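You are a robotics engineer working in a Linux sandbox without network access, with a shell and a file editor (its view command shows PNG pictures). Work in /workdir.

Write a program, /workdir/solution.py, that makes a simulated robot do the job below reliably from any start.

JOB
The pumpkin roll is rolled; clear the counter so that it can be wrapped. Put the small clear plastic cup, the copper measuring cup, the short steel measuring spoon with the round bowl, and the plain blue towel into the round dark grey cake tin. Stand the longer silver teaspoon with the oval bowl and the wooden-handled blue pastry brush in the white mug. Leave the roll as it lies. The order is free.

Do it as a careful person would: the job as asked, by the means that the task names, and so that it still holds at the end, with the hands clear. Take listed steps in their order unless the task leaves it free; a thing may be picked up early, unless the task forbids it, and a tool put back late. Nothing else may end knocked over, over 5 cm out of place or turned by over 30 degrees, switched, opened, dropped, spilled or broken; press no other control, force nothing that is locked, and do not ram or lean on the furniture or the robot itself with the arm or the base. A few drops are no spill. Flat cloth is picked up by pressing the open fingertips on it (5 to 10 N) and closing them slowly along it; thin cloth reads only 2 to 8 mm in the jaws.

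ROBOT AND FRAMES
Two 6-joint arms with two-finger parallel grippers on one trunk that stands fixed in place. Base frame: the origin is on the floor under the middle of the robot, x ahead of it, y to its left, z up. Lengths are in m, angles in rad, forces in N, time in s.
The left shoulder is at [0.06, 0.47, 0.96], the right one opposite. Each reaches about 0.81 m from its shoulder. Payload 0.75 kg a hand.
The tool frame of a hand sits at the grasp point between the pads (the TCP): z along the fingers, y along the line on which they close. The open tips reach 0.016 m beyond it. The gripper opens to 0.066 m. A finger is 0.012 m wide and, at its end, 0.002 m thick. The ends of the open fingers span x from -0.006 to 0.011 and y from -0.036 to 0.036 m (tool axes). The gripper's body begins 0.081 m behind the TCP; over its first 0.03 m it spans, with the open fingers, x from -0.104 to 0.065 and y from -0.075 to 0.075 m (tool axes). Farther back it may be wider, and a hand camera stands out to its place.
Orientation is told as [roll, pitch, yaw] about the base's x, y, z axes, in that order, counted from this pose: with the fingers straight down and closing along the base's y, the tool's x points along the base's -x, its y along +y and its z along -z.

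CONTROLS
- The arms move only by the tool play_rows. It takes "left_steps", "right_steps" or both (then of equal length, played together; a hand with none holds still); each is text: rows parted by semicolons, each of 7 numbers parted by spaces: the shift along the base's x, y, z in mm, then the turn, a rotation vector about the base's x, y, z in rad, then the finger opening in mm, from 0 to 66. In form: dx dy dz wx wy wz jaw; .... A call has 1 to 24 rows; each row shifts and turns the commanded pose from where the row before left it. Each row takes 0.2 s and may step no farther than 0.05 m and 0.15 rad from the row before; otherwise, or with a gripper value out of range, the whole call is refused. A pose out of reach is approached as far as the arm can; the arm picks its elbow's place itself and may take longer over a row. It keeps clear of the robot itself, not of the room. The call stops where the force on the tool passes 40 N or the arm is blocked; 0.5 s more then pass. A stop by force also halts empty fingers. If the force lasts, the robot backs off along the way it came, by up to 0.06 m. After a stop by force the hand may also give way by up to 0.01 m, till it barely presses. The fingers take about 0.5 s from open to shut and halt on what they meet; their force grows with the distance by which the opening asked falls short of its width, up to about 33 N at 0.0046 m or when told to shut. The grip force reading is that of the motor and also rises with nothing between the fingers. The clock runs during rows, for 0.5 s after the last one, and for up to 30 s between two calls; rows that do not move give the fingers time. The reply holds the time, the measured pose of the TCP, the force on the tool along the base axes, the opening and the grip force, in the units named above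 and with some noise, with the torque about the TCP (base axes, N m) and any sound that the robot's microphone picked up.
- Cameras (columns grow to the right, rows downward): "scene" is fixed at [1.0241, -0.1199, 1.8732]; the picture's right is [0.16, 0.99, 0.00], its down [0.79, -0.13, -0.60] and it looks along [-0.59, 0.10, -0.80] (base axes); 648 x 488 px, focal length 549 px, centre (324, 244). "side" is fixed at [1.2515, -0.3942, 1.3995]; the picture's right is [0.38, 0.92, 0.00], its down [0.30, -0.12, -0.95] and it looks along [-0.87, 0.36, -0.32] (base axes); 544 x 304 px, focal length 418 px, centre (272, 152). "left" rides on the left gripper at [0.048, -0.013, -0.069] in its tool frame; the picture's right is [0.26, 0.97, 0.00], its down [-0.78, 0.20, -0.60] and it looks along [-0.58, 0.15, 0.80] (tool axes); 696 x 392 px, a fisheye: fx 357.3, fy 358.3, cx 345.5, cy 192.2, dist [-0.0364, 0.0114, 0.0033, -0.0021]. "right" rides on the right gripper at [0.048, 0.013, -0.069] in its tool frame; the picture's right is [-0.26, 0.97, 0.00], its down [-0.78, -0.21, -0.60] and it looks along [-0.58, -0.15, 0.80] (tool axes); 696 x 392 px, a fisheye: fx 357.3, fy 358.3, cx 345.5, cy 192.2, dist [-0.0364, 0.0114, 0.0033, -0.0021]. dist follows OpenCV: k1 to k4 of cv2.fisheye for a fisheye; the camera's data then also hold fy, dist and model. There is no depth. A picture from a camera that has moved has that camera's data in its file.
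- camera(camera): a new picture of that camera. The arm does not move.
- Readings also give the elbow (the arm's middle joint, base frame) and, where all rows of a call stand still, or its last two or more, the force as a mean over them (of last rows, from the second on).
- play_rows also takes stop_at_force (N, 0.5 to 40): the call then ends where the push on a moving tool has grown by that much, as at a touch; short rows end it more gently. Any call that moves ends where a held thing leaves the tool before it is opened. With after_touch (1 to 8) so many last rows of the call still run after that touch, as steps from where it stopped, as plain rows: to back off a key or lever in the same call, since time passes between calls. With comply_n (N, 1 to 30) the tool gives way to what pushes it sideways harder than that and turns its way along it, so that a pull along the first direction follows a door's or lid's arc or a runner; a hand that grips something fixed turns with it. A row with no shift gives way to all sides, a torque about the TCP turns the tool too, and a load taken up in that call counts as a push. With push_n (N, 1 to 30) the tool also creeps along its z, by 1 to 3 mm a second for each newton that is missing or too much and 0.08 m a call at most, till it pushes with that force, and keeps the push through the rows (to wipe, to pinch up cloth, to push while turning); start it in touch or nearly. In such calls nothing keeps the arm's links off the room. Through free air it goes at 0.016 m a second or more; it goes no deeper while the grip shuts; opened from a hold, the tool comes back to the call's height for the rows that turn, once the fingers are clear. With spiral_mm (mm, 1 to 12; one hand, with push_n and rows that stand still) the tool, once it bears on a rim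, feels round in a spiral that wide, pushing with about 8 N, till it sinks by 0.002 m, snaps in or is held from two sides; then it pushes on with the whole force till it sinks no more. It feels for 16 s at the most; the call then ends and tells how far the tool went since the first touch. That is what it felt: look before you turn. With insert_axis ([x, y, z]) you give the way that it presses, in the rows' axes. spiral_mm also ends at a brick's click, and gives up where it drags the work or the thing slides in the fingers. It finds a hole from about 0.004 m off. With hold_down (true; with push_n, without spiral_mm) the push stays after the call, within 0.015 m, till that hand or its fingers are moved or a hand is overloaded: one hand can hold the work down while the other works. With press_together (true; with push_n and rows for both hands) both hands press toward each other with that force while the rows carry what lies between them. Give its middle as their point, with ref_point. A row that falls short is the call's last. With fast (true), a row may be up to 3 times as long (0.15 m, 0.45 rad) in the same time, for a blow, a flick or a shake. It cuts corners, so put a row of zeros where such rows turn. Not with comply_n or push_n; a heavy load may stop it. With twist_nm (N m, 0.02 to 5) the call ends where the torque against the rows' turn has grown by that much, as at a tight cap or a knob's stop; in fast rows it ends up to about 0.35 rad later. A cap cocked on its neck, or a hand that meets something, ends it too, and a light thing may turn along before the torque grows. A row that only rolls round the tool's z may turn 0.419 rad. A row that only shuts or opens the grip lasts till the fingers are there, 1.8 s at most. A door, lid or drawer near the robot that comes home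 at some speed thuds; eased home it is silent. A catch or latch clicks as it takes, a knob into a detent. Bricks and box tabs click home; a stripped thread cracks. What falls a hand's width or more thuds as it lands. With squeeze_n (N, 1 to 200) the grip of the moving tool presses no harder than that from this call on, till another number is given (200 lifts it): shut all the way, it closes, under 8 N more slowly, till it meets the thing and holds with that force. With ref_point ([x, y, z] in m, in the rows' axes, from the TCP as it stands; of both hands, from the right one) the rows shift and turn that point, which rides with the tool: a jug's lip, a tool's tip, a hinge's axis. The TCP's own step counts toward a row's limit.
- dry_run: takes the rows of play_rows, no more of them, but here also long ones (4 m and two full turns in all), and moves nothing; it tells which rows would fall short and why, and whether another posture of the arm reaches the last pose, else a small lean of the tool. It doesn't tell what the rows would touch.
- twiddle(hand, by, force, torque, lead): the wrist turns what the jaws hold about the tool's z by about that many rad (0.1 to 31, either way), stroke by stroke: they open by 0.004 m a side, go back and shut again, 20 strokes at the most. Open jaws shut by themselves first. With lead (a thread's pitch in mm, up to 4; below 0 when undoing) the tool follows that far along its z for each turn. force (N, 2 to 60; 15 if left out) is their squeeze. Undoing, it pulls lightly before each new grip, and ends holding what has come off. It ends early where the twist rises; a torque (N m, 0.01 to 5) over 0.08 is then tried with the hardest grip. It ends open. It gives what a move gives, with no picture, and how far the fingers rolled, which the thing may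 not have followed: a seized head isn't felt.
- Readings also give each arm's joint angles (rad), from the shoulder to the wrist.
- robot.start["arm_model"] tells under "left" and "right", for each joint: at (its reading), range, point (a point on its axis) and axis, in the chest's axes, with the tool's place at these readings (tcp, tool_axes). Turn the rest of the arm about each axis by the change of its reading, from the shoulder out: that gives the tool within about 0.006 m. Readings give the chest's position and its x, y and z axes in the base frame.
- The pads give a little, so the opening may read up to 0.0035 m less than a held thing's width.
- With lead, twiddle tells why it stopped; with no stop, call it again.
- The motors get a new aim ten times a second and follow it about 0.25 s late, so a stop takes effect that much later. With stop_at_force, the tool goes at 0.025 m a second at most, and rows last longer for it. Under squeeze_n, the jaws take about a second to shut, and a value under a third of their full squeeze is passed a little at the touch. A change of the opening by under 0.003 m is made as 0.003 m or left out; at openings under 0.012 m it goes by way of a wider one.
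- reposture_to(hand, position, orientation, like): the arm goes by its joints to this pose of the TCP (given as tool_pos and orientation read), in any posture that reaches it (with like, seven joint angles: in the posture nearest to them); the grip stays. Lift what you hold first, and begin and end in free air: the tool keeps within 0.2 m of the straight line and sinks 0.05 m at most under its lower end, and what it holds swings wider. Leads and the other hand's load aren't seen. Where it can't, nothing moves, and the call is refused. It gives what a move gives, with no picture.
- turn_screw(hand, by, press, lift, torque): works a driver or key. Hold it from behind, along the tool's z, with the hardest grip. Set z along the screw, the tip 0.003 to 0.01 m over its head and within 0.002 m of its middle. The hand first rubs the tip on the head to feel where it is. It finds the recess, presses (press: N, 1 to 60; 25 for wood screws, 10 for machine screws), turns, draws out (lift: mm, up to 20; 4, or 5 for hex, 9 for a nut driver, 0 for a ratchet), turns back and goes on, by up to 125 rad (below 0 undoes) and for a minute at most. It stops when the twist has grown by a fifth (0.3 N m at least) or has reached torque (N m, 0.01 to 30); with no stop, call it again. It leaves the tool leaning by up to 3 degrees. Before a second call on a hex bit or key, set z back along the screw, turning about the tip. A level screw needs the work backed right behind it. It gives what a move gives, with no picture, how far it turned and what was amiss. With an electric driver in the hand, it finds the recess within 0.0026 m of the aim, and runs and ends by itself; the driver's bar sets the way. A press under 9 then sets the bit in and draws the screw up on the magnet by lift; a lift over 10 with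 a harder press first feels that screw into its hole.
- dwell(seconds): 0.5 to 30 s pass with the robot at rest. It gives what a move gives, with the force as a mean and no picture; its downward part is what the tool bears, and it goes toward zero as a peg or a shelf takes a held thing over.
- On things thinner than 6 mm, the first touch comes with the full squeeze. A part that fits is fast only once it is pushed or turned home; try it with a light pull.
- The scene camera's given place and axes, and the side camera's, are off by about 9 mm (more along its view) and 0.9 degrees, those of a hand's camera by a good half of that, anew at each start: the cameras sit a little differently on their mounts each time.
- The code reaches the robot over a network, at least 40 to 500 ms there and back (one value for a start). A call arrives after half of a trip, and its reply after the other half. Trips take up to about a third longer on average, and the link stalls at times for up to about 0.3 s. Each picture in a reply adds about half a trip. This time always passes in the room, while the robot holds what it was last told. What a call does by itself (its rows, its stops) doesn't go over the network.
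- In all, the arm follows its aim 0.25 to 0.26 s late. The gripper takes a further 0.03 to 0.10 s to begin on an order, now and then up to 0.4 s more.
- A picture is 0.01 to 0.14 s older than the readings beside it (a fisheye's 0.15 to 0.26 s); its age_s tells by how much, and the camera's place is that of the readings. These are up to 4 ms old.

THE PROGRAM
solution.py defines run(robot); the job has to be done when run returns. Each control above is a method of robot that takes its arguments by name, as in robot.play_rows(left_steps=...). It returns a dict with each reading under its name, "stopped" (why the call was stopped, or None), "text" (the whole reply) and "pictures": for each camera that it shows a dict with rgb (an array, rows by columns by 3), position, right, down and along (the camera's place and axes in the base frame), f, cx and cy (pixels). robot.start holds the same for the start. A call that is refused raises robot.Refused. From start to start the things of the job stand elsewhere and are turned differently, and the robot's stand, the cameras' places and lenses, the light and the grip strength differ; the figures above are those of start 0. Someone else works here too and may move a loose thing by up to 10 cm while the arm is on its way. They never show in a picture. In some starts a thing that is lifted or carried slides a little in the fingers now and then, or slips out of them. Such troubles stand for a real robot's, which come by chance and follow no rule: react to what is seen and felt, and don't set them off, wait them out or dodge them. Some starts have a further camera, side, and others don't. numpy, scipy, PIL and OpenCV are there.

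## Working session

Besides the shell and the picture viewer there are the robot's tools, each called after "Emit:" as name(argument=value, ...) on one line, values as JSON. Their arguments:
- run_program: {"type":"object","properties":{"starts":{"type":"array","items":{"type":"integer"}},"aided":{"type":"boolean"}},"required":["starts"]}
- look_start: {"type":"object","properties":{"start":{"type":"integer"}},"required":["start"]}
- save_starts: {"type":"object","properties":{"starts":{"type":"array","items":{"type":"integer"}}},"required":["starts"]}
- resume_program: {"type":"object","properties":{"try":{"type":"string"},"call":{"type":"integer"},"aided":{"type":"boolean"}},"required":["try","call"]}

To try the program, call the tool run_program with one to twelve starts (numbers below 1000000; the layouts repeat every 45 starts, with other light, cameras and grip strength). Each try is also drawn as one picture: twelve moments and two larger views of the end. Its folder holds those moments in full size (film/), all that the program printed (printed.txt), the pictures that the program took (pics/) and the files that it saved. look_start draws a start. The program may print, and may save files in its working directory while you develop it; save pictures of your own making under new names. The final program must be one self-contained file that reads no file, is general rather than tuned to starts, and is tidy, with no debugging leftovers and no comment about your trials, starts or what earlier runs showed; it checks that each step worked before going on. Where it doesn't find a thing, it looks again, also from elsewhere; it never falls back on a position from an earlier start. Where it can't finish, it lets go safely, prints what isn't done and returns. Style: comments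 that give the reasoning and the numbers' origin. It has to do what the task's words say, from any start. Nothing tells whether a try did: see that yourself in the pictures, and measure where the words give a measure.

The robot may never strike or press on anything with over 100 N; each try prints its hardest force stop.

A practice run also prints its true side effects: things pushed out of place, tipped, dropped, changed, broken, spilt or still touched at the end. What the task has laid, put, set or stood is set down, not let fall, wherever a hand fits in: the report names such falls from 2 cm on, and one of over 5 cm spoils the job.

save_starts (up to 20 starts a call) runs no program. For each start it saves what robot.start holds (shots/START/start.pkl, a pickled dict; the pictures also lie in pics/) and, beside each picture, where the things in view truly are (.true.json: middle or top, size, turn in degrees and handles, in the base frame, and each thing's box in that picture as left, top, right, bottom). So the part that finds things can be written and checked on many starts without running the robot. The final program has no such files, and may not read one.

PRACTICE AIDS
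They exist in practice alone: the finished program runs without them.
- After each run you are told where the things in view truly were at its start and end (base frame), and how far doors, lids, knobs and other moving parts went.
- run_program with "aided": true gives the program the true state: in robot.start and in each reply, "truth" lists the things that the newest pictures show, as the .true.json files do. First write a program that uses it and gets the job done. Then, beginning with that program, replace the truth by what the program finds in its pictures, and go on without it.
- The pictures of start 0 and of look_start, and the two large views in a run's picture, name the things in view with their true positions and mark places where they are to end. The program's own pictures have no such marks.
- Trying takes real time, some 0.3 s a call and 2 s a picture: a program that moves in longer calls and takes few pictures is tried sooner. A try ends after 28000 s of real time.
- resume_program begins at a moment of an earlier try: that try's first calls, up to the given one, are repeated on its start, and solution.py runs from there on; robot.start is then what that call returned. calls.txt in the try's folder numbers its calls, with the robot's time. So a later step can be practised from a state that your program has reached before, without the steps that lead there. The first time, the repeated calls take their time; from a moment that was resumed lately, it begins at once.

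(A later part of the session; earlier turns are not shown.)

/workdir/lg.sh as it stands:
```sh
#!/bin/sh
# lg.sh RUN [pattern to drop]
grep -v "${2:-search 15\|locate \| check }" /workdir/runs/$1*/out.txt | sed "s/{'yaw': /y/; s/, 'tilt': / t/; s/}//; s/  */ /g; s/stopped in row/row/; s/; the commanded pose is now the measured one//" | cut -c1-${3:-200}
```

```bash
cd /workdir && grep -l "left the tool" runs/*/out.txt | while read f; do echo "== $f"; grep -B4 "STOPPED.*left the tool" $f | grep -v "search \| check \|locate " | cut -c1-150 | grep -v "towel\|^--" ; done 2>/dev/null | head -120; ls runs/027_start24 runs/027_start24/film
```

```text
== runs/013_start0/out.txt
[ 74  161s]   reach miss [-1.7 -0.4 -3. ] turn [0.3 0.5 0.1] F [-22.6  14.3  -1.6]
[ 78  165s]   holding True opening 46.0 of 48.5 grip 8.8
[ 79  168s]   lifted opening 46.0
[ 82  169s]   drop tilt 15 cost 1.8 open 60 [540.8 272.8 939.9] lean 17 end -1
[ 83  173s] STOPPED stopped in row 4 (left hand): the held thing left the tool; the commanded pose is now the measured one time: 172.6 left_tool_pos: 
[175  303s] direct 3.5 ('left', 'tilt 10 cost 0.5 open 55', 'x 0.000', 'drop', 'tilt 3 cost 3.0 open 48') 2s
[182  315s]   reach miss [ 0.2 -1.1  2.7] turn [-0.4 -0.1 -0. ] F [ 4.  -2.5  6.4]
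[186  319s] STOPPED stopped in row 1 (left hand): the held thing left the tool; the commanded pose is now the measured one time: 318.9 left_tool_pos: 
== runs/014_start0/out.txt
[ 86  177s] direct 3.5 ('left', 'tilt 43 cost 1.4 open 66', 'x 0.000', 'drop', 'tilt 19 cost 2.2 open 66') 1s
[ 93  190s]   reach miss [-1.2 -1.9  4. ] turn [-0.1  0.1 -0.2] F [ 2.7 -1.8  5.4]
[ 96  193s]   shut opening 50.5 grip 14.7
[ 97  195s] STOPPED stopped in row 4 (left hand): the held thing left the tool; the commanded pose is now the measured one time: 195.1 left_tool_pos: 
[109  216s] direct 3.6 ('left', 'tilt 43 cost 1.4 open 66', 'x 0.000', 'drop', 'tilt 19 cost 2.2 open 66') 1s
[116  230s]   reach miss [ 1.3  1.3 -0.2] turn [ 0.  -0.1  0.4] F [ 3. -1.  6.]
[119  233s]   shut opening 52.4 grip 19.0
[120  235s] STOPPED stopped in row 5 (left hand): the held thing left the tool; the commanded pose is now the measured one time: 234.9 left_tool_pos: 
[131  253s] direct 3.5 ('left', 'tilt 38 cost 1.3 open 66', 'x 0.000', 'drop', 'tilt 15 cost 2.2 open 66') 1s
[139  270s]   reach miss [-1.4 -1.9  0.6] turn [ 0.   0.4 -0.3] F [ 0.7 -0.5  5. ]
[142  273s]   shut opening 53.6 grip 17.6
[143  276s] STOPPED stopped in row 5 (left hand): the held thing left the tool; the commanded pose is now the measured one time: 275.6 left_tool_pos: 
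== runs/015_start0/out.txt
[146  313s] TRIAL tilt 40 z 4 u 0 sq 20 slack 0.17
[153  322s]   reach miss [ 1.  -0.1  2.1] turn [-0.2 -0.   0.1] F [ 2.2 -1.2  5.1]
[154  324s]   shut opening 52.8 grip 19.8
[155  326s] STOPPED stopped in row 6 (left hand): the held thing left the tool; the commanded pose is now the measured one time: 325.7 left_tool_pos: 
[166  344s] TRIAL tilt 39 z 4 u -4 sq 10 slack 0.34
[174  360s]   reach miss [-0.1 -0.3  1. ] turn [ 0.2  0.2 -0.1] F [ 1.8 -2.6  5.7]
[175  362s]   shut opening 54.0 grip 9.4
[176  364s] STOPPED stopped in row 4 (left hand): the held thing left the tool; the commanded pose is now the measured one time: 364.4 left_tool_pos: 
[205  425s] TRIAL tilt 40 z 9 u 0 sq 6 slack 0.30
[212  433s]   reach miss [-1.  -1.3  0.2] turn [ 0.1 -0.  -0. ] F [ 3.2 -1.4  6.2]
[213  435s]   shut opening 52.4 grip 4.3
[214  437s] STOPPED stopped in row 4 (left hand): the held thing left the tool; the commanded pose is now the measured one time: 436.7 left_tool_pos: 
[225  456s] TRIAL tilt 39 z 9 u 0 sq 20 slack 0.27
[233  471s]   reach miss [-0.5 -0.1  2. ] turn [-0.1 -0.2  0. ] F [ 2.1 -0.8  5.9]
[234  473s]   shut opening 50.2 grip 18.2
[235  475s] STOPPED stopped in row 6 (left hand): the held thing left the tool; the commanded pose is now the measured one time: 475.1 left_tool_pos: 
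[313  635s] TRIAL tilt 55 z 4 u 0 sq 20 slack 0.21
[320  643s]   reach miss [-0.6 -0.8  0.1] turn [ 0.2  0.4 -0. ] F [0.  2.1 4.4]
[321  644s]   shut opening 53.6 grip 18.8
[322  647s] STOPPED stopped in row 7 (left hand): the held thing left the tool; the commanded pose is now the measured one time: 647.0 left_tool_pos: 
[333  665s] TRIAL tilt 57 z 4 u -4 sq 10 slack 0.25
[341  682s]   reach miss [ 0.1  0.5 -0.3] turn [0.4 0.1 0.1] F [-1.5  1.6  4.6]
[342  684s]   shut opening 53.6 grip 7.2
[343  686s] STOPPED stopped in row 5 (left hand): the held thing left the tool; the commanded pose is now the measured one time: 686.5 left_tool_pos: 
[372  748s] TRIAL tilt 55 z 9 u 0 sq 6 slack 0.29
[379  756s]   reach miss [1.  1.  0.1] turn [ 0.  -0.3  0.1] F [2.1 0.3 4.9]
[380  758s]   shut opening 51.3 grip 11.6
[381  760s] STOPPED stopped in row 4 (left hand): the held thing left the tool; the commanded pose is now the measured one time: 759.6 left_tool_pos: 
== runs/017_start9/out.txt
[169  315s]   lifted opening 7.8
[169  315s]   drop tilt 86 cost 1.8 open 23 [ 549.3 -125.5 1034.4] lean 27 end 1
[175  328s]   drop tilt 86 cost 1.8 open 23 [ 548.  -126.7 1034.5] lean 27 end 1
[176  332s] STOPPED stopped in row 8 (left hand): the held thing left the tool; the commanded pose is now the measured one time: 331.9 left_tool_pos: 
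== runs/018_start10/out.txt
[196  392s] direct 3.0 ('right', 'tilt 36 cost 1.6 open 27', 'x 0.090', 'drop', 'tilt 68 cost 1.4 open 23') 0s
[204  410s]   reach miss [ 1.3 -0.1  2.1] turn [ 0.2 -0.3  0.1] F [ -9.9 -14.6   2.2]
[205  411s]   shut opening 7.0 grip 29.3
[206  414s] STOPPED stopped in row 7 (right hand): the held thing left the tool; the commanded pose is now the measured one time: 413.8 left_tool_pos:
== runs/018_start15/out.txt
[314  732s]   shut opening 5.8 grip 29.9
[315  734s]   lifted opening 5.8
[315  734s]   drop tilt 32 cost 3.7 open 20 [470.2 218.9 933.8] lean 78 end 1
[319  745s] STOPPED stopped in row 7 (left hand): the held thing left the tool; the commanded pose is now the measured one time: 745.1 left_tool_pos: 
== runs/018_start19/out.txt
[345  718s]   reach miss [0.2 0.4 1.9] turn [ 0.1 -0.1 -0. ] F [2.3 3.3 9.5]
[346  719s]   shut opening 20.6 grip 26.2
[347  721s]   lifted opening 20.6
[347  721s]   drop tilt 52 cost 6.8 open 40 [ 504.3 -276.8 1046.3] lean 22 end -1
[348  724s] STOPPED stopped in row 7 (right hand): the held thing left the tool; the commanded pose is now the measured one time: 724.3 left_tool_pos:
== runs/019_start36/out.txt
[388  772s] STOPPED stopped in row 14 (left hand): the held thing left the tool; the commanded pose is now the measured one time: 771.8 left_tool_pos:
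[401  797s] STOPPED stopped in row 12 (left hand): the held thing left the tool; the commanded pose is now the measured one time: 796.7 left_tool_pos:
[442  891s] STOPPED stopped in row 11 (left hand): the held thing left the tool; the commanded pose is now the measured one time: 891.4 left_tool_pos:
== runs/020_start14/out.txt
[223  457s] STOPPED stopped in row 15 (left hand): the held thing left the tool; the commanded pose is now the measured one time: 456.7 left_tool_pos:
== runs/020_start6/out.txt
[ 85  176s] direct 8.6 ('left', 'tilt 52 roll 1 cost 3.8 open 66', 'x 0.000', 'drop', 'tilt 33 roll 1 cost 4.8 open 66') 1s
[ 93  191s]   reach miss [-0.6 -1.5  2.6] turn [-0.2  0.1 -0.1] F [-15.3  13.7   2.6]
[ 94  192s]   shut opening 54.6 grip 10.4
[ 95  195s] STOPPED stopped in row 5 (left hand): the held thing left the tool; the commanded pose is now the measured one time: 194.8 left_tool_pos: 
[106  213s] direct 7.8 ('left', 'tilt 49 roll 4 cost 3.6 open 66', 'x 0.000', 'drop', 'tilt 27 roll 2 cost 4.3 open 66') 1s
[114  230s]   reach miss [0.3 0.9 3.5] turn [-0.3 -0.  -0.1] F [-24.4  20.6   2.1]
[115  231s]   shut opening 53.9 grip 9.9
[116  234s] STOPPED stopped in row 7 (left hand): the held thing left the tool; the commanded pose is now the measured one time: 234.5 left_tool_pos: 
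[127  252s] direct 7.1 ('left', 'tilt 42 roll 4 cost 3.4 open 66', 'x -0.000', 'drop', 'tilt 25 roll 2 cost 3.6 open 66') 1s
[135  270s]   reach miss [ 0.2 -0.3  4.3] turn [-0.4 -0.5  0.2] F [-24.2  21.4   0.2]
[136  271s]   shut opening 52.8 grip 10.2
[137  274s] STOPPED stopped in row 5 (left hand): the held thing left the tool; the commanded pose is now the measured one time: 273.6 left_tool_pos: 
== runs/022_start4/out.txt
[ 85  173s] direct 4.6 ('left', 'tilt 36 roll 2 cost 1.8 open 66', 'x 0.000', 'drop', 'tilt 30 roll 1 cost 2.8 open 66') 3s
[ 92  186s]   reach miss [1.9 0.4 3.4] turn [-0.3 -0.3  0.3] F [ 2.3 -1.5  9.4]
[ 93  187s]   shut opening 54.5 grip 9.8
[ 94  190s] STOPPED stopped in row 4 (left hand): the held thing left the tool; the commanded pose is now the measured one time: 189.5 left_tool_pos: 
== runs/022_start8/out.txt
[ 86  177s] direct 4.1 ('left', 'tilt 37 roll -1 cost 1.7 open 66', 'x 0.000', 'drop', 'tilt 33 roll -1 cost 2.4 open 66') 1s
[ 94  191s]   reach miss [-2.  -1.   2.5] turn [ 0.1  0.3 -0.2] F [-19.   13.8   2.5]
[ 95  192s]   shut opening 54.2 grip 10.8
[ 96  195s] STOPPED stopped in row 7 (left hand): the held thing left the tool; the commanded pose is now the measured one time: 194.9 left_tool_pos: 
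[122  242s] direct 4.1 ('left', 'tilt 21 roll 3 cost 1.6 open 66', 'x 0.000', 'drop', 'tilt 19 roll 3 cost 2.4 open 66') 2s
[130  258s]   reach miss [-0.7  0.8  2.2] turn [ 0.   0.3 -0.6] F [ 9.3 -8.5 15.9]
[131  260s]   shut opening 53.8 grip 11.9
[132  262s] STOPPED stopped in row 5 (left hand): the held thing left the tool; the commanded pose is now the measured one time: 261.9 left_tool_pos: 
[144  284s] direct 3.8 ('left', 'tilt 24 roll -2 cost 1.4 open 66', 'x 0.000', 'drop', 'tilt 22 roll -2 cost 2.3 open 66') 1s
[152  299s]   reach miss [0.7 0.  2.5] turn [-0.  -0.3  0.1] F [ 7.6 -6.1 14.5]
[153  301s]   shut opening 54.3 grip 9.9
[154  303s] STOPPED stopped in row 6 (left hand): the held thing left the tool; the commanded pose is now the measured one time: 303.0 left_tool_pos: 
== runs/026_start0/out.txt
[257  517s] STOPPED stopped in row 15 (left hand): the held thing left the tool; the commanded pose is now the measured one time: 517.1 left_tool_pos:
== runs/026_start18/out.txt
[270  548s] STOPPED stopped in row 15 (left hand): the held thing left the tool; the commanded pose is now the measured one time: 547.8 left_tool_pos:
== runs/027_start0/out.txt
[ 95  195s] direct 5.8 ('left', 'tilt 39 roll 1 cost 2.3 open 66', 'x 0.000', 'drop', 'tilt 25 roll 0 cost 3.5 open 66') 2s
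[102  208s]   reach miss [-0.4  0.9  1.8] turn [ 0.  -0.1  0.1] F [-22.3  13.6   2. ]
[103  210s]   shut opening 55.9 grip 5.0
[104  213s] STOPPED stopped in row 6 (left hand): the held thing left the tool; the commanded pose is now the measured one time: 212.6 left_tool_pos: 
== runs/027_start24/out.txt
[ 96  196s]   reach miss [-1.1 -0.2  3.2] turn [ 0.  -0.3 -0.3] F [1.4 0.5 8.3]
runs/027_start24:
calls.txt
data.pkl
film
film.png
out.txt
pics
printed.txt
solution.py

runs/027_start24/film:
00_0s.png
01_50s.png
02_132s.png
03_171s.png
04_223s.png
05_302s.png
06_388s.png
07_464s.png
08_499s.png
09_532s.png
10_581s.png
11_632s.png
```

```bash
cd /workdir && cat src/g_see.py; cat exp/dbg.py | head -150
```

```text
# ---------------------------------------------------------------- finding things

def ramp(value, zero, one):
    return np.clip((value - zero) / (one - zero), 0, 1)


def colours(view):
    """For each colour a picture of how well each pixel has it, from 0 to 1.

    Warmth (log of red over blue) and light (log of brightness) are taken relative to the counter
    nearby, which cancels exposure, colour cast and glare.
    """
    rgb = blur(view.rgb.astype(np.float32), 0.7) + 4
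    both = np.dstack([np.log(rgb[..., 0] / rgb[..., 2]), np.log(rgb.mean(-1))])
    small = cv2.resize(both, None, fx=.25, fy=.25)
    # Most of what is bright and beige below the camera is counter; glare only makes it paler.
    below = view.rays(4 * np.dstack(np.indices(small.shape[:2])[::-1])) @ view.axes[2] < -0.4
    beige = below & (view.clear[::4, ::4] > 0) & (np.abs(small[..., 0] - 0.65) < 0.45)
    beige = np.vstack([small[beige], (0.43, 5.0)])
    counter = np.float32(np.percentile(beige[beige[:, 1] > np.percentile(beige[:, 1], 90) - 0.4], 60, 0))
    small, local = small - counter, np.zeros_like(small)
    for _ in range(3):
        alike = (np.abs(small - local) < (0.07, 0.3)).all(-1).astype(np.float32)
        local = blur(small * alike[..., None], 4) / (blur(alike, 4)[..., None] + 0.03)
    warmth, light = cv2.split(both - counter - cv2.resize(local, rgb.shape[1::-1]))
    # Measured warmth and light: clear cup -0.22, 0; mug -0.24, -0.15; steel -0.22, -0.3;
    # tin -0.29, -0.8; brush under -0.55; towel -1, -0.3; wood 0.27, -0.1; copper 0.5, -0.35;
    # floor 0.35, -1; the robot's grey trunk -0.5 to -0.3.
    blue = ramp(warmth, -0.42, -0.6)
    pale = ramp(warmth, -0.04, -0.2) * (1 - blue)
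    not_red = ramp(rgb[..., 1] ** 2 / rgb[..., 0] / rgb[..., 2], 0.6, 0.8)
    return {'warmth': warmth, 'light': light, 'blue': blue, 'pale': pale,
            'cloth': ramp(warmth, -0.55, -0.75),
            'grey': pale * ramp(light, -0.45, -0.2),
            'white': pale * ramp(light, -0.9, -0.5),
            'steel': pale * ramp(blur(light, 2), -0.85, -0.55),
            'dark': ramp(warmth, 0, -0.12) * (1 - blue) * ramp(light, 0, -0.35),
            'wood': ramp(warmth, 0.07, 0.22) * ramp(light, -0.6, -0.35),
            'copper': ramp(warmth, 0.15, 0.42) * ramp(light, -1.1, -0.75) * not_red,
            'floor': ramp(light, -0.3, -0.6) * not_red,
            'bare': ramp(np.abs(warmth), 0.16, 0.08) * ramp(blur(light, 2), -0.8, -0.5)}


class Patch:
    """A view redrawn as a plain camera would see it that looks straight at `centre`.

    Each colour is less its mean within `soft`, so that its sum over a silhouette is the contrast
    along the silhouette's edge.
    """

    def __init__(self, view, centre, half, cell, soft, kind, others):
        self.eye, self.soft = view.position, soft / cell
        distance, along = np.linalg.norm(centre - self.eye), unit(centre - self.eye)
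        right = unit(np.cross(view.axes[:, 1], along))
        self.axes = np.array([right, np.cross(along, right), along]).T
        self.focal, self.middle = distance / cell, int(half / cell)
        steps = np.arange(-self.middle, self.middle + 1) * cell
        pixels = view.project(centre + steps[:, None] * right + steps[:, None, None] * self.axes[:, 1])
        pixels = pixels.astype(np.float32)
        self.clear = sample(view.clear, pixels)
        for hull in (hull for thing in others for hull in thing.hulls):
            if ((hull - self.eye) @ along).min() > 0.01:
                fill_hull(self.clear, self.project(hull), 0)
        self.clear = cv2.erode(self.clear, np.ones((3, 3))).astype(np.float32)
        self.contrast = {}
        for colour in kind.colours:
            image = sample(view.colours[colour], pixels)
            self.contrast[colour] = (image - masked_blur(image, self.clear, self.soft)) * self.clear
        # A pixel that covers 1.5 mm of the thing counts half as much as a fine one.
        self.weight = 1 / (1 + (distance / view.focal[0] / 0.0015) ** 2)

    def project(self, points):
        p = (points - self.eye) @ self.axes
        return p[..., :2] / p[..., 2:] * self.focal + self.middle

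    def match(self, thing, shifts):
        """The contrast along the thing's edge for each shift, and what it would be at best in
        the part that can be seen and in all of it."""
        moves = self.project(thing.middle + shifts) - self.project(thing.middle)
        pad, found, best = int(np.abs(moves).max()) + 2, 0, np.zeros(2)
        for colour, hulls in thing.kind.colours.items():
            outlines = [self.project(thing.world(hull)) for hull in hulls]
            corners = np.clip(np.vstack(outlines), pad, 2 * self.middle - pad - 1).astype(int)
            (left, top), (right, bottom) = corners.min(0), corners.max(0) + 2
            shape = np.zeros((bottom - top, right - left), np.float32)
            for outline in outlines:
                fill_hull(shape, outline - (left, top))
            sums = cv2.matchTemplate(self.contrast[colour][top - pad:bottom + pad, left - pad:right + pad],
                                     shape, cv2.TM_CCORR)
            found += sample(sums, (moves + pad).astype(np.float32)[None])[0]
            edge = shape * (1 - cv2.GaussianBlur(shape, (0, 0), self.soft, borderType=cv2.BORDER_CONSTANT))
            best += (edge * self.clear[top:bottom, left:right]).sum(), edge.sum()
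        return self.weight * found, self.weight * best


def fit(poses, shifts, views, others, cell):
    """Of these poses of a thing, each with each shift, the one that the views bear out best.

    Its `score` is 1 for a perfect edge; `seen` is how many whole, sharp views' worth tell of it.
    """
    kind, corners = poses[0].kind, np.vstack([pose.world(pose.kind.cloud[:12]) for pose in poses])
    centre = (corners.min(0) + corners.max(0)) / 2
    half = 1.2 * np.linalg.norm(corners - centre, axis=1).max() + np.abs(shifts).max() + 0.015
    patches = [Patch(view, centre, half, cell, 0.004, kind, others) for view in views]
    best, most = None, -np.inf
    for pose in poses:
        found, (visible, whole) = (sum(terms) for terms in zip(*(p.match(pose, shifts) for p in patches)))
        whole /= sum(patch.weight for patch in patches)
        # A stretch of edge speaks for the pose if it has more than a fifth of the full contrast.
        if found.max() - 0.2 * visible > most:
            best, most = pose.shifted(shifts[found.argmax()]), found.max() - 0.2 * visible
            best.score, best.seen = found.max() / (visible + 0.15 * whole), visible / whole
    return best


def plane(first, second, reach, step):
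    """Shifts along two directions."""
    steps = np.arange(-reach, reach + step / 2, step)
    return np.stack(combinations(steps, steps), -1) @ np.array([first, second])


def showing(views, spot, count=4):
    """The views that show this spot best. Under 20 degrees of elevation they are of no use: the
    room is then behind a thing, and its walls mirror the counter."""
    around = spot + plane(*np.eye(3)[:2], 0.02, 0.01)
    worth = [visibility(view, view.clear, around).mean() * ramp(unit(view.position - spot)[2], 0.35, 1)
             / (1 + (np.linalg.norm(view.position - spot) / view.focal[0] / 0.0015) ** 2)
             for view in views]
    return [views[i] for i in np.argsort(worth)[::-1][:count] if worth[i] > 0.02]


def refit(thing, views, others):
    """A lying thing's pose from a guess that is good to a few millimetres; None if out of sight."""
    views = showing(views, thing.cloud.mean(0))
    if not views:
        return None
    turns = np.arange(-5, 6) * 0.002 / thing.kind.radius * thing.kind.handled
    poses = [Thing.lying(thing.kind, thing.middle, thing.yaw + turn, thing.rest, thing.level)
             for turn in np.unique(turns)]
    return fit(poses, plane(*np.eye(3)[:2], 0.006, 0.0005), views, others, 0.001)


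def against_tin(view, tin):
    """What shows through the tin's mouth. Against its dark, smooth floor grey is whatever is
    lighter, copper whatever is warmer, and steel whatever glints more than the picture's grain."""
    shades, view = view.colours, copy.copy(view)
    view.clear = view.clear & view.cover([tin.world(circle(TIN_RIM - TOP, TIN_INSIDE))])
    if view.clear.any():
        light, copper = shades['light'], ramp(shades['warmth'], -0.1, 0.2)
        lighter = ramp(light - np.percentile(light[view.clear > 0], 70), 0, 0.35)
        glints = cv2.morphologyEx(blur(np.abs(light - blur(light, 1.2)), 1), cv2.MORPH_CLOSE, np.ones((9, 9)))
        steel = ramp(glints - np.percentile(glints[view.clear > 0], 30), 0.01, 0.05)
        view.colours = dict(shades, grey=lighter * shades['pale'], copper=copper, steel=steel * (1 - copper))
    return view


def changes(before, after, mug):
    """The later of two views from one place, with its colours standing for what has changed.
    Polished steel has no colour of its own in the air or in the mug, but it does show this way."""
    ratio = np.log(blur(np.float32(after.rgb), 0.8) + 15) - np.log(blur(np.float32(before.rgb), 0.8) + 15)
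    # Exposure and shadows change broadly, and the median over 80 pixels takes that out.
    broad = cv2.medianBlur(np.uint8(np.clip(ratio[::4, ::4] * 100 + 128, 0, 255)), 21)
    ratio -= cv2.resize(np.float32(broad) / 100 - 1.28, ratio.shape[1::-1])
    view = copy.copy(after)
    changed, warmth = ramp(np.abs(ratio).max(-1), 0.05, 0.25), after.colours['warmth']
    view.colours = {'steel': changed, 'wood': changed * ramp(warmth, -0.15, 0.05),
                    'blue': changed * ramp(warmth, -0.2, -0.4)}
    wall = after.cover(mug.hulls[:1]) & (1 - after.cover(mug.hulls[1:2]))
    view.clear = before.clear & after.clear & (1 - wall)
    return view


def fit_held(held, tcp, axes, views):
    """Where a utensil in the fingers truly is: it can only have slid and turned between the pads.
    It may also have been taken far off the meant place, if it was moved at the last moment."""
    poses = [held.carried(tcp, axes @ about(1, turn)) for turn in sorted(np.arange(-0.6, 0.61, 0.015), key=abs)]
    best = fit(poses[:1], np.zeros((1, 3)), views, (), 0.001)
    near = fit(poses, plane(axes[:, 0], axes[:, 2], 0.015, 0.001), views, (), 0.001)
    far = fit(poses[:9], plane(best.axes[:, 0], best.axes[:, 2] / 10, 0.09, 0.003), views, (), 0.002)
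    for other in near, far:
        # A true fit scores about 0.4. The less there is to see, the more a chance fit can gain.
        if other.score > 0.25 and (other.score - best.score) * other.seen > 0.06:
            best = other
    return best


def fit_standing(released, mug, views):
    """The pose of a utensil that was let go in the mug; None if it is not seen there. Its handle
    tips and swings until it rests on the rim or on the other utensil; its foot seldom slides."""
    kind, rim = released.kind, np.r_[mug.middle[:2], MUG_RIM]
    foot, lean = np.r_[released.foot[:2], MUG_FLOOR], np.arctan2(*released.axes[1::-1, 0])
    for swings, slides in (np.arange(-2, 2.05, 0.1), [0]), (np.arange(-3, 3.2, 0.15), [-.028, -.014, .014]):
        choices = combinations(lean + swings, slides, (.018, .031), np.arange(6) * np.pi / 3)
        poses = [Thing(kind, *standing(kind, foot + slide * heading(way), rim + top * heading(way), spin))
                 for way, slide, top, spin in zip(*choices)]
        best = fit(poses, plane(*np.eye(3)[:2], 0.007, 0.001), views, (), 0.001)
        if best.score > 0.1:        # half of what a true fit scores
            return best
    return None


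def colour_map(colour, views, others, grid, height):
    """How well the views agree on this colour at this height, and their weight, as maps."""
    total = weights = 0
    for view in views:
        clear = view.clear & (1 - view.cover(hull for thing in others for hull in thing.hulls))
        pixels = grid.pixels(view, height)
        weight = sample(clear, pixels) / (1 + (grid.footprint(view, height) / 0.0015) ** 2)
        total, weights = total + weight * sample(view.colours[colour], pixels), weights + weight
    return (total / (weights + 1e-3)).astype(np.float32), weights


def search(kind, views, others, level=TOP, near=None, radius=0.14, most=8):
    """The likeliest places of a thing where the arms can reach, and within `radius` of `near`."""
    grid = Grid(*(WORK_AREA if near is None else (near - 0.14, near + 0.14)), 0.002)
    colour, (head, *_) = kind.parts[0]
    size = np.ptp(head, axis=0)
    image, weights = colour_map(colour, views, others, grid, level + max(size[2] / 2, size[2] - 0.015))
    # Blobs as large as the thing's bowl or head.
    sigma, mask = size[:2].mean() / 3 / grid.cell, (weights > 0.05).astype(np.float32)
    blobs = (blur(image * mask, sigma) - masked_blur(image, mask, 2 * sigma) * blur(mask, sigma))
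    blobs *= blur((weights / (weights + 0.2)).astype(np.float32), sigma)
    blobs *= np.min([apart(grid.points(), shoulder) for shoulder in SHOULDER.values()], 0) < 0.85
    if near is not None:
        blobs *= apart(grid.points(), near) < radius
    peaks = np.argwhere((blobs == cv2.dilate(blobs, np.ones((11, 11)))) & (blobs > 0.02))
    yaws = np.arange(0, 2 * np.pi if kind.handled else 0.01, min(0.014 / kind.radius, 0.3))
    found = []
    for spot in grid.at(peaks[np.argsort(-blobs[tuple(peaks.T)])[:most]]):
        poses = [Thing.lying(kind, spot, yaw, rest, level)
                 for rest in range(len(kind.rests)) for yaw in yaws]
        shown = showing(views, poses[0].middle)
        if shown:
            rough = fit(poses, plane(*np.eye(3)[:2], 0.004 + size[0] / 4, 0.002), shown, others, 0.002)
            found.append(refit(rough, views, others) or rough)
    return sorted(found, key=lambda thing: -thing.score)


def find_towel(views, others, height=TOP):
    """Points on the largest blue patch at this height, one for each 4 square millimetres; None if
    it is too small. Even crumpled the towel covers twice the 20 cm2 of the brush's head."""
    grid = Grid(*WORK_AREA, 0.002)
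    image, weights = colour_map('cloth', views, others, grid, height + 0.004)
    blue = cv2.morphologyEx(np.uint8((image > 0.45) & (weights > 0.03)), cv2.MORPH_OPEN, np.ones((5, 5)))
    _, labels = cv2.connectedComponents(blue)
    sizes = np.bincount(labels.ravel(), blue.ravel()) * grid.cell ** 2
    return grid.at(np.argwhere(labels == sizes.argmax()), height) if sizes.max() > 0.004 else None


def towel_lies(towel, views, others):
    """Whether what the views show of these points is still blue; a shift of 25 mm bares a seventh."""
    grid = Grid(towel.min(0) - 0.01, towel.max(0) + 0.01, 0.002)
    image, weights = colour_map('cloth', views, others, grid, TOP + 0.004)
    cells = tuple(np.round(grid.index(towel)).astype(int).T)
    return (image[cells] < 0.4)[weights[cells] > 0.03].sum() <= (weights[cells] > 0.03).sum() / 7


COUNTER = Grid((0.2, -0.9), (1.0, 1.0), 0.008)


def bare_counter(views):
    return colour_map('bare', views, (), COUNTER, TOP)[0] > 0.6


def find_slab(views):
    """The map of the counter's extent. Colour does not tell it from a floor that shines, but only
    at its height do the speckles of different views coincide."""
    grid = Grid(*WORK_AREA)
    bands, masks = (np.array(maps) for maps in zip(*(speckles(view, grid) for view in views)))
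    power = (bands ** 2).sum(0)
    agreement = blur(bands.sum(0) ** 2 - power, 8) / (blur((masks.sum(0) - 1) * power, 8) + 1)
    # It is about 0.5 on the counter and 0 elsewhere. Closing fills in what lies under things.
    slab = np.uint8(sample(agreement, np.float32(grid.index(COUNTER.points())[..., ::-1])) > 0.2)
    slab = cv2.morphologyEx(slab, cv2.MORPH_OPEN, np.ones((3, 3)))
    slab = cv2.morphologyEx(slab, cv2.MORPH_CLOSE, cv2.getStructuringElement(cv2.MORPH_ELLIPSE, (13, 13)))
    return cv2.erode(slab, np.ones((3, 3))) > 0        # the blur has widened it by a cell


def clutter(views, slab, known):
    """A field around whatever stands on the counter besides these clouds: all space above it
    through which no camera sees bare counter or, beyond its edge, the dark floor."""
    # The edge is taken to run straight on where too little of it has been seen.
    seen = np.flatnonzero(slab.sum(0) > 15)
    edge = COUNTER.at(np.c_[slab.argmax(0)[seen], seen])

    def beyond(points):
        return points[..., 0] < np.interp(points[..., 1], edge[:, 1], edge[:, 0])

    backdrops = []
    for view in views:
        rays = view.rays(np.dstack(np.indices(view.clear.shape)[::-1])) @ view.axes.T
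        floor = beyond(view.position + rays * (TOP - view.position[2]) / np.minimum(rays[..., 2:], -0.01))
        backdrops.append(view.clear & (blur(view.colours['bare'] + floor * view.colours['floor'], 2) > 0.7))
    vacant = np.zeros(COUNTER.shape, np.uint8)
    for cloud in known:
        fill_hull(vacant, COUNTER.index(cloud)[:, ::-1])
    vacant = (cv2.dilate(vacant, np.ones((5, 5))) > 0) | (COUNTER.points()[..., 0] < 0.3)
    heights = np.zeros(COUNTER.shape)
    for height in np.arange(0.01, 0.4, 0.01):
        points = COUNTER.points(TOP + height)
        # A polished base mirrors the counter and passes for bare, so only from 50 mm on must
        # there be something below.
        taken = ~vacant if height < 0.055 else (heights > height - 0.015) & ~(beyond(points) & (height > 0.085))
        for view, backdrop in zip(views, backdrops):
            taken &= visibility(view, backdrop, points) == 0
        # What is under 24 mm across is a groove or a speck, and what is over twice as high as
        # wide is a blind spot of the cameras.
        across = 1 + 2 * max(1, int(height / 4 / COUNTER.cell))
        heights[cv2.morphologyEx(np.uint8(taken), cv2.MORPH_OPEN, np.ones((across, across))) > 0] = height
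    return Field(np.vstack([COUNTER.at(np.argwhere(heights >= height), TOP + height)
                            for height in np.unique(heights)[1:]]), COUNTER.cell, 0.008)


# ================= development logging (not part of the final program)
import pickle, time, sys, traceback, builtins
np.set_printoptions(precision=1, suppress=True, linewidth=220)
_out = open('out.txt', 'w'); _S = dict(t=0, n=0, truth={}, pics=0, job=None); _D = []
_NAMES = {'clear cup': 'small clear cup', 'copper cup': 'copper measuring cup', 'measuring spoon': 'steel measuring spoon'}
def L(*a): builtins.print('[%3d %4.0fs]' % (_S['n'], _S['t']), *a, file=_out, flush=True)
def print(*a):
    L('PRINT', *a); builtins.print(*a); e = sys.exc_info()[1]
    if e and not isinstance(e, Trouble): L('CRASH', traceback.format_exc())
class _Abort(BaseException): pass
class _Robot:
    def __init__(s, r): s.r = r; s.start = r.start; s.Refused = r.Refused; s.note(r.start)
    def note(s, r):
        _S['t'] = r.get('time', _S['t'])
        for t in r.get('truth', []): _S['truth'][t['name']] = dict(t, n=_S['n'])
        if r.get('stopped'): L('STOPPED', r['stopped'], r['text'][:300].replace('\n', ' '))
        for k in r:
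            if 'sound' in k or 'hear' in k: L('SOUND', r[k])
    def __getattr__(s, k):
        def f(**a):
            if _S['pics'] > 170: raise _Abort()
            r = getattr(s.r, k)(**a); _S['n'] += 1; _S['pics'] += k == 'camera'; s.note(r); return r
        return f
def _d(v): return dict(focal=v.focal, centre=v.centre, dist=v.dist, position=v.position, axes=v.axes, side=v.arm and v.arm.side, clear=np.packbits(v.clear), n=v.n, before=getattr(v, 'before', None))
def _t(t): return None if t is None else dict({k: x for k, x in vars(t).items() if k != 'kind'}, kind=t.kind.name)
def _dump(tag, views, **k):
    j = _S['job']; _D.append(dict(tag=tag, n=_S['n'], views=[_d(v) for v in views], things={k.name: _t(t) for k, t in j.things.items()}, stowed=[k.name for k in j.stowed], truth=dict(_S['truth']),
        arms={a.side: dict(pose=a.pose(a.q), opening=a.opening, held=_t(a.held), hulls=a.hulls()) for a in j.arms}, **k))
def _s(t):
    if t is None: return 'None'
    o = '%s %s' % (t.kind.name, t.middle * 1000)
    if hasattr(t, 'yaw'): o += ' yaw %d rest %d' % (np.degrees(t.yaw), t.rest)
    if hasattr(t, 'score'): o += ' sc %.2f seen %.2f' % (t.score, t.seen)
    return o
def _truth(kind):
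    t = _S['truth'].get(_NAMES.get(kind.name, kind.name))
    return '' if not t else 'TRUE@%d %s %s' % (t['n'], np.array(t['centre']) * 1000, {k: x for k, x in t.items() if k in ('yaw', 'top_z', 'tilt', 'tilt_deg')})
def _wrap(owner, name, after=None, before=None):
    f = getattr(owner, name) if owner else globals()[name]
    def g(*a, **k):
        if before: before(*a, **k)
        t0 = time.process_time(); r = f(*a, **k); _S['dt'] = time.process_time() - t0
        if after: after(r, *a, **k)
        return r
    if owner: setattr(owner, name, g)
    else: globals()[name] = g
def _g(g): return 'tilt %d roll %d cost %.1f open %d' % (np.degrees(np.arccos(-g.axes[2, 2])), np.degrees(np.arcsin(g.axes[2, 1])), g.cost, g.opening * 1000)
_wrap(View, '__init__', lambda r, v, *a: setattr(v, 'n', _S['pics']))
_wrap(None, 'calibrate', lambda r, arms, v: L('calibrate', r, len(v), '%.0fs' % _S['dt']))
_wrap(None, 'search', lambda r, kind, v, *a, **k: L('  search', len(v), '|'.join(_s(t) for t in r[:1]), ['%.2f' % t.score for t in r[1:3]], _truth(kind), '%.0fs' % _S['dt']))
_wrap(Kitchen, 'survey', lambda r, s: _dump('survey', s.surveyed, slab=s.slab, errors=[a.errors for a in s.arms]))
_wrap(Kitchen, 'look', lambda r, *a, **k: _dump('look', r))
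_wrap(Kitchen, 'locate', None, lambda s, kind: L('locate', kind.name))
_wrap(Job, 'stow', None, lambda s, kind: (_S.update(depth=0), L('=== stow', kind.name)))
def _chk(s, views):
    L('  check', len(views), ' '.join('%s:%s' % (k.name[:5], 'x' if t is None else '%.2f/%.2f/%.0f' % (t.score, t.seen, 1000 * np.linalg.norm(t.middle - s.things[k].middle))) for k in s.things if k not in s.stowed and k not in s.lost for t in [refit(s.things[k], views, s.others(k))]))
    if len(views) < 3: _dump('check', views)
_wrap(Kitchen, 'check', None, _chk)
_wrap(None, 'relay_plan', lambda r, *a: L('relay %.1f' % r[0], r[1] and (r[1].side, _g(r[2]), _s(r[3])), '%.0fs' % _S['dt']), lambda *a: _S.update(depth=1))
_wrap(None, 'direct_plan', lambda r, arms, th, *a: _S.get('depth') or L('direct %.1f' % r[0], r[1] and (r[1].side, _g(r[2]), 'x %.3f' % ((r[2].point - th.position) @ th.axes[:, 0]), 'drop', _g(r[3])), '%.0fs' % _S['dt']))
_wrap(Job, 'plan_drop', lambda r, s, arm, *a: L('  drop', _g(r), r.tcp * 1000, 'lean %d end 1' % np.degrees(np.arccos(abs((r.axes @ arm.held.axes)[2, 0])))))
_wrap(Job, 'reach', lambda r, s, arm, way: (L('  reach miss', r * 1000, 'turn', np.degrees(rotvec(arm.pose(arm.q)[1] @ way.axes.T)), 'F', np.array(arm.reply[arm.side + '_force'])), _S.get('snap') and not arm.held and _dump('reach', [s.picture(arm)])))
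_wrap(Arm, 'set_jaw', lambda r, arm, o, **k: o == 0 and L('  shut opening %.1f grip %.1f' % (arm.opening * 1000, arm.reply[arm.side + '_grasp_force'])))
_wrap(Job, 'take', lambda r, s, arm, *a: (L('  lifted opening %.1f' % (arm.opening * 1000)), _S.get('snap') and _dump('lifted', [s.picture(arm, False)])))
_wrap(Job, 'open_hand', None, lambda s, arm, *o: L('  let go at opening %.1f' % (arm.opening * 1000)))
_wrap(Job, 'audit', None, lambda s: L('=== audit'))
_wrap(None, 'towel_lies', lambda r, *a: L('  towel lies', r))
def _rh(r, held, tcp, axes, views):
    h = r.seen_from(tcp, axes); L('  in hand', _s(r), 'shift', (h.position - held.position) * 1000, 'turn', np.degrees(rotvec(h.axes @ held.axes.T)), _truth(r.kind), '%.0fs' % _S['dt']); _dump('held', views, fit=_t(r))
_wrap(None, 'fit_held', _rh)
_wrap(None, 'fit_standing', lambda r, rel, mug, views: (L('  standing', _s(r), r and r.cloud.mean(0) * 1000, _truth(rel.kind), '%.0fs' % _S['dt']), _dump('standing', views, fit=_t(r or rel))))
_wrap(None, 'changes', lambda r, a, b, mug: setattr(r, 'before', a.n))
_wrap(None, 'find_towel', lambda r, *a: L('  towel', None if r is None else (r.mean(0) * 1000, len(r) * .04), _S['truth'].get('plain tea towel', {}).get('centre')))
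_wrap(Job, 'easiest', lambda r, s, arms, o, what: L('  ', what, r[0].side, _g(r[1]), r[1].tcp * 1000))
_wrap(Job, 'stow_towel', None, lambda s: L('=== towel'))
_wrap(Kitchen, '__init__', lambda r, s, *a: _S.update(job=s))
_run = run
def run(robot):
    try: _run(_Robot(robot))
    except _Abort: print('too many pictures')
    L('done cpu %.0f' % time.process_time())
    pickle.dump(_D, open('data.pkl', 'wb'))
```

```bash
cd /workdir && cat runs/027_start24/printed.txt; sed -n 95,104p runs/027_start24/calls.txt | cut -c1-260; ./lg.sh 027_start0 'search \| check \|locate ' 175 | sed -n 10,40p; cat t_cups.py; python t_cups.py 22 cup | tail -70
```

```text
the left arm stopped: stopped in row 24 (left hand): the held thing left the tool; the commanded pose is now the measured one
something is in the way of the pastry brush
the left arm stopped: stopped in row 16 (left hand): the held thing left the tool; the commanded pose is now the measured one
The counter is cleared.
95 194.2 s play_rows
96 196.0 s play_rows
97 197.4 s play_rows
98 199.4 s play_rows
99 205.9 s play_rows
100 206.9 s play_rows
101 207.7 s reposture_to
102 211.3 s play_rows
103 211.4 s camera
104 216.4 s play_rows
[ 81 174s] let go at opening 44.8
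[ 88 183s] === stow copper cup
[ 95 195s] direct 5.8 ('left', 'tilt 39 roll 1 cost 2.3 open 66', 'x 0.000', 'drop', 'tilt 25 roll 0 cost 3.5 open 66') 2s
[102 208s] reach miss [-0.4 0.9 1.8] turn [ 0. -0.1 0.1] F [-22.3 13.6 2. ]
[103 210s] shut opening 55.9 grip 5.0
[104 213s] STOPPED row 6 (left hand): the held thing left the tool time: 212.6 left_tool_pos: [0.6026, 0.0854, 0.9746] left_orientation: [0.131, -0.677, -1.202] left_force: [-
[104 213s] PRINT the left arm stopped: row 6 (left hand): the held thing left the tool
[104 213s] let go at opening 25.1
[105 214s] === stow copper cup
[115 230s] direct 5.5 ('left', 'tilt 37 roll 6 cost 2.4 open 66', 'x 0.000', 'drop', 'tilt 20 roll 3 cost 3.0 open 66') 2s
[122 245s] reach miss [-0.5 -1.5 2.5] turn [-0.2 -0.1 -0.4] F [ 0.7 -2.7 7.7]
[123 246s] shut opening 53.2 grip 7.7
[124 248s] lifted opening 53.2
[124 248s] drop tilt 24 roll 4 cost 2.7 open 66 [544.7 336.5 943.3] lean 89 end 1
[130 260s] reach miss [-0.5 -1.2 0.1] turn [ 0.1 -0.1 -0.2] F [ 1.7 -2. 6. ]
[130 260s] let go at opening 53.2
[137 268s] === stow measuring spoon
[144 277s] direct 3.7 ('left', 'tilt 6 roll 0 cost 0.9 open 28', 'x 0.033', 'drop', 'tilt 0 roll 0 cost 2.8 open 20') 3s
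[149 286s] PRINT no longer in its place: measuring spoon
[149 286s] let go at opening 28.9
[150 289s] === stow measuring spoon
[159 304s] direct 4.5 ('left', 'tilt 27 roll 0 cost 1.3 open 28', 'x 0.033', 'drop', 'tilt 15 roll 0 cost 3.2 open 20') 4s
[167 324s] reach miss [ 0.3 -0.3 1.5] turn [-0.1 -0.2 -0. ] F [ 3. -1.5 5.2]
[168 325s] shut opening 7.2 grip 32.8
[169 327s] lifted opening 7.2
[169 327s] drop tilt 16 roll 0 cost 3.1 open 20 [462. 293.3 942.4] lean 78 end 1
[175 337s] reach miss [ 0. -0.3 -0.3] turn [-0.2 0.1 0. ] F [ 2.3 -0.8 5.2]
[175 337s] let go at opening 7.2
[182 345s] === stow teaspoon
[189 358s] direct 7.8 ('left', 'tilt 1 roll 0 cost 1.0 open 27', 'x 0.080', 'drop', 'tilt 88 roll -5 cost 6.8 open 31') 2s
[196 371s] reach miss [-0.2 -0.2 1.9] turn [ 0.3 -0.2 -0.3] F [ 17.5 -18.9 1.9]
import glob,re,sys
for d in sorted(glob.glob('runs/0*')):
    if int(d[5:8])<int(sys.argv[1]): continue
    try: L=open(d+'/out.txt').read().split('\n')
    except: continue
    cur=None
    def flush():
        if cur and cur.get('shut'): print(d[5:],cur['k'][:9],'rest',cur.get('rest'),cur.get('g'),'miss',cur.get('miss'),'shut',cur['shut'],'lift',cur.get('lift'),'letgo',cur.get('let'),cur.get('stop',''))
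    for l in L:
        if '=== ' in l:
            flush(); cur=None
            m=re.search('=== stow (.*)',l)
            if m and any(a in m.group(1) for a in sys.argv[2:]): cur=dict(k=m.group(1))
        if not cur: continue
        m=re.search(r'search \d+ '+cur['k']+r'.* rest (\d+)',l)
        if m and 'g' not in cur: cur['rest']=m.group(1)
        m=re.search(r"(direct|relay) [\d.]+ \('(\w+)', '(tilt \d+ roll -?\d+)",l)
        if m and 'miss' not in cur: cur['g']=m.group(2)[0]+' '+m.group(3)
        m=re.search(r'reach miss (\[.*?\])',l)
        if m and 'miss' not in cur: cur['miss']=m.group(1)
        m=re.search(r'shut opening ([\d.]+)',l)
        if m: cur['shut']=m.group(1)
        m=re.search(r'lifted opening ([\d.]+)',l)
        if m: cur['lift']=m.group(1)
        m=re.search(r'let go at opening ([\d.]+)',l)
        if m: cur['let']=m.group(1)
        if 'STOPPED' in l: cur['stop']='STOP '+l[20:60]
    flush()
022_start11 clear cup rest 6 l tilt 25 roll 4 miss [-0.5 -0.6  1.9] shut 48.0 lift 48.0 letgo 46.4 
022_start11 copper cu rest 0 l tilt 39 roll 0 miss [-0.4  0.5  2.8] shut 55.4 lift 55.0 letgo 54.2 
022_start12 clear cup rest 6 l tilt 30 roll 5 miss [-0.4  0.6  1.8] shut 47.7 lift 47.5 letgo 47.5 
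022_start12 copper cu rest 0 l tilt 46 roll -4 miss [1.  1.1 3.1] shut 53.2 lift 52.6 letgo 52.6 
022_start3 clear cup rest 5 l tilt 19 roll -8 miss [0.8 1.6 0.1] shut 41.8 lift 41.8 letgo 41.8 
022_start3 copper cu rest 0 l tilt 48 roll -1 miss [-0.4  0.4  2.4] shut 54.4 lift 54.4 letgo 54.4 
022_start4 clear cup rest 6 l tilt 10 roll -10 miss [-1.6 -0.9 -0.9] shut 39.8 lift 39.8 letgo 39.6 
022_start4 copper cu rest 0 l tilt 36 roll 2 miss [1.9 0.4 3.4] shut 54.5 lift None letgo 30.5 STOP stopped in row 4 (left hand): the held t
022_start4 copper cu rest 0 l tilt 38 roll 0 miss [2.6 1.1 3.2] shut 54.7 lift 54.7 letgo 54.7 
022_start5 clear cup rest 5 l tilt 21 roll -6 miss [-0.2  0.5 -0.2] shut 45.0 lift 45.0 letgo 45.0 
022_start5 copper cu rest 0 l tilt 40 roll -1 miss [0.2 0.2 2.8] shut 54.6 lift 54.6 letgo 54.6 
022_start8 clear cup rest 5 l tilt 16 roll -9 miss [0.1 0.3 0.9] shut 41.2 lift 41.2 letgo 41.2 
022_start8 copper cu rest 0 l tilt 37 roll -1 miss [-2.  -1.   2.5] shut 54.2 lift None letgo 24.1 STOP stopped in row 7 (left hand): the held t
022_start8 copper cu rest 0 l tilt 21 roll 3 miss [-0.7  0.8  2.2] shut 53.8 lift None letgo 20.4 STOP stopped in row 5 (left hand): the held t
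022_start8 copper cu rest 0 l tilt 24 roll -2 miss [0.7 0.  2.5] shut 54.3 lift None letgo 25.8 STOP stopped in row 6 (left hand): the held t
022_start8 copper cu rest 0 l tilt 30 roll -1 miss [ 0.9 -0.4  2.4] shut 55.2 lift 54.7 letgo 54.6 
026_start0 clear cup rest 5 l tilt 25 roll -6 miss [-2.1  2.  -3.3] shut 46.7 lift 46.7 letgo 46.7 
026_start0 copper cu rest 0 l tilt 39 roll 1 miss [ 0.5 -0.1  2.3] shut 54.7 lift 54.3 letgo 54.0 
026_start12 clear cup rest 5 l tilt 41 roll -1 miss [ 0.9 -0.8  6.4] shut 48.2 lift 48.2 letgo 48.2 
026_start12 copper cu rest 0 l tilt 46 roll -4 miss [ 0.9 -1.4  4.7] shut 53.9 lift 53.9 letgo 53.9 
026_start18 clear cup rest 5 l tilt 22 roll -8 miss [1.  0.2 2.9] shut 46.9 lift 46.9 letgo 46.9 
026_start18 copper cu rest 0 l tilt 40 roll -1 miss [2.  2.7 2.7] shut 55.0 lift 55.0 letgo 55.0 
026_start27 clear cup rest 5 l tilt 11 roll -6 miss [-0.3 -0.7  0.4] shut 42.5 lift 42.5 letgo 42.5 
026_start27 copper cu rest 0 l tilt 28 roll 5 miss [-0.5 -0.7  1.7] shut 54.4 lift 54.1 letgo 54.1 
026_start29 clear cup rest 5 l tilt 46 roll 7 miss [-0.8  0.5 -2.1] shut 48.4 lift 48.4 letgo 48.4 
026_start29 copper cu rest 0 l tilt 54 roll 2 miss [-1.3 -0.4  3. ] shut 54.3 lift 54.3 letgo 54.3 
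026_start30 clear cup rest 5 l tilt 32 roll 6 miss [0.4 0.9 0. ] shut 48.6 lift 48.4 letgo 48.4 
026_start30 copper cu rest 0 l tilt 46 roll -4 miss [0.8 2.1 3.5] shut 54.1 lift 53.3 letgo 53.0 
027_start0 clear cup rest 5 l tilt 23 roll -7 miss [-0.2  0.6 -0. ] shut 45.2 lift 45.2 letgo 44.8 
027_start0 copper cu rest 0 l tilt 39 roll 1 miss [-0.4  0.9  1.8] shut 55.9 lift None letgo 25.1 STOP stopped in row 6 (left hand): the held t
027_start0 copper cu rest 0 l tilt 37 roll 6 miss [-0.5 -1.5  2.5] shut 53.2 lift 53.2 letgo 53.2 
027_start20 clear cup rest 5 l tilt 23 roll -7 miss [-0.6  1.1 -3.8] shut 46.0 lift 46.0 letgo 46.0 
027_start20 copper cu rest 0 l tilt 40 roll -1 miss [ 0.9 -1.1  2.8] shut 54.4 lift 54.4 letgo 54.0 
027_start23 clear cup rest 8 l tilt 10 roll 7 miss [1.8 1.2 2.7] shut 42.0 lift 42.0 letgo 42.0 
027_start23 copper cu rest 0 l tilt 36 roll 2 miss [-0.4 -0.2  2.9] shut 55.1 lift 54.9 letgo 54.9 
027_start24 clear cup rest 5 l tilt 20 roll -7 miss [-0.7 -0.6  1.6] shut 45.8 lift 45.8 letgo 45.8 
027_start24 copper cu rest 0 l tilt 29 roll 0 miss [-1.1 -0.2  3.2] shut 55.9 lift 55.9 letgo 39.5 STOP stopped in row 24 (left hand): the held 
027_start30 clear cup rest 5 l tilt 31 roll 7 miss [2.9 0.1 5.9] shut 49.4 lift 49.4 letgo 49.4 
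027_start32 clear cup rest 5 l tilt 20 roll -6 miss [-0.3 -0.5  0.9] shut 45.8 lift 45.8 letgo 45.8 
027_start32 copper cu rest 0 l tilt 39 roll 0 miss [ 0.7 -0.3  2.3] shut 55.7 lift 54.7 letgo 54.7 
027_start36 clear cup rest 5 l tilt 40 roll 9 miss [-1.6  1.3 -2.4] shut 48.4 lift 48.4 letgo 48.4 
027_start36 copper cu rest 0 l tilt 49 roll 4 miss [1.3 0.2 4.2] shut 53.9 lift 53.9 letgo 53.9 
```

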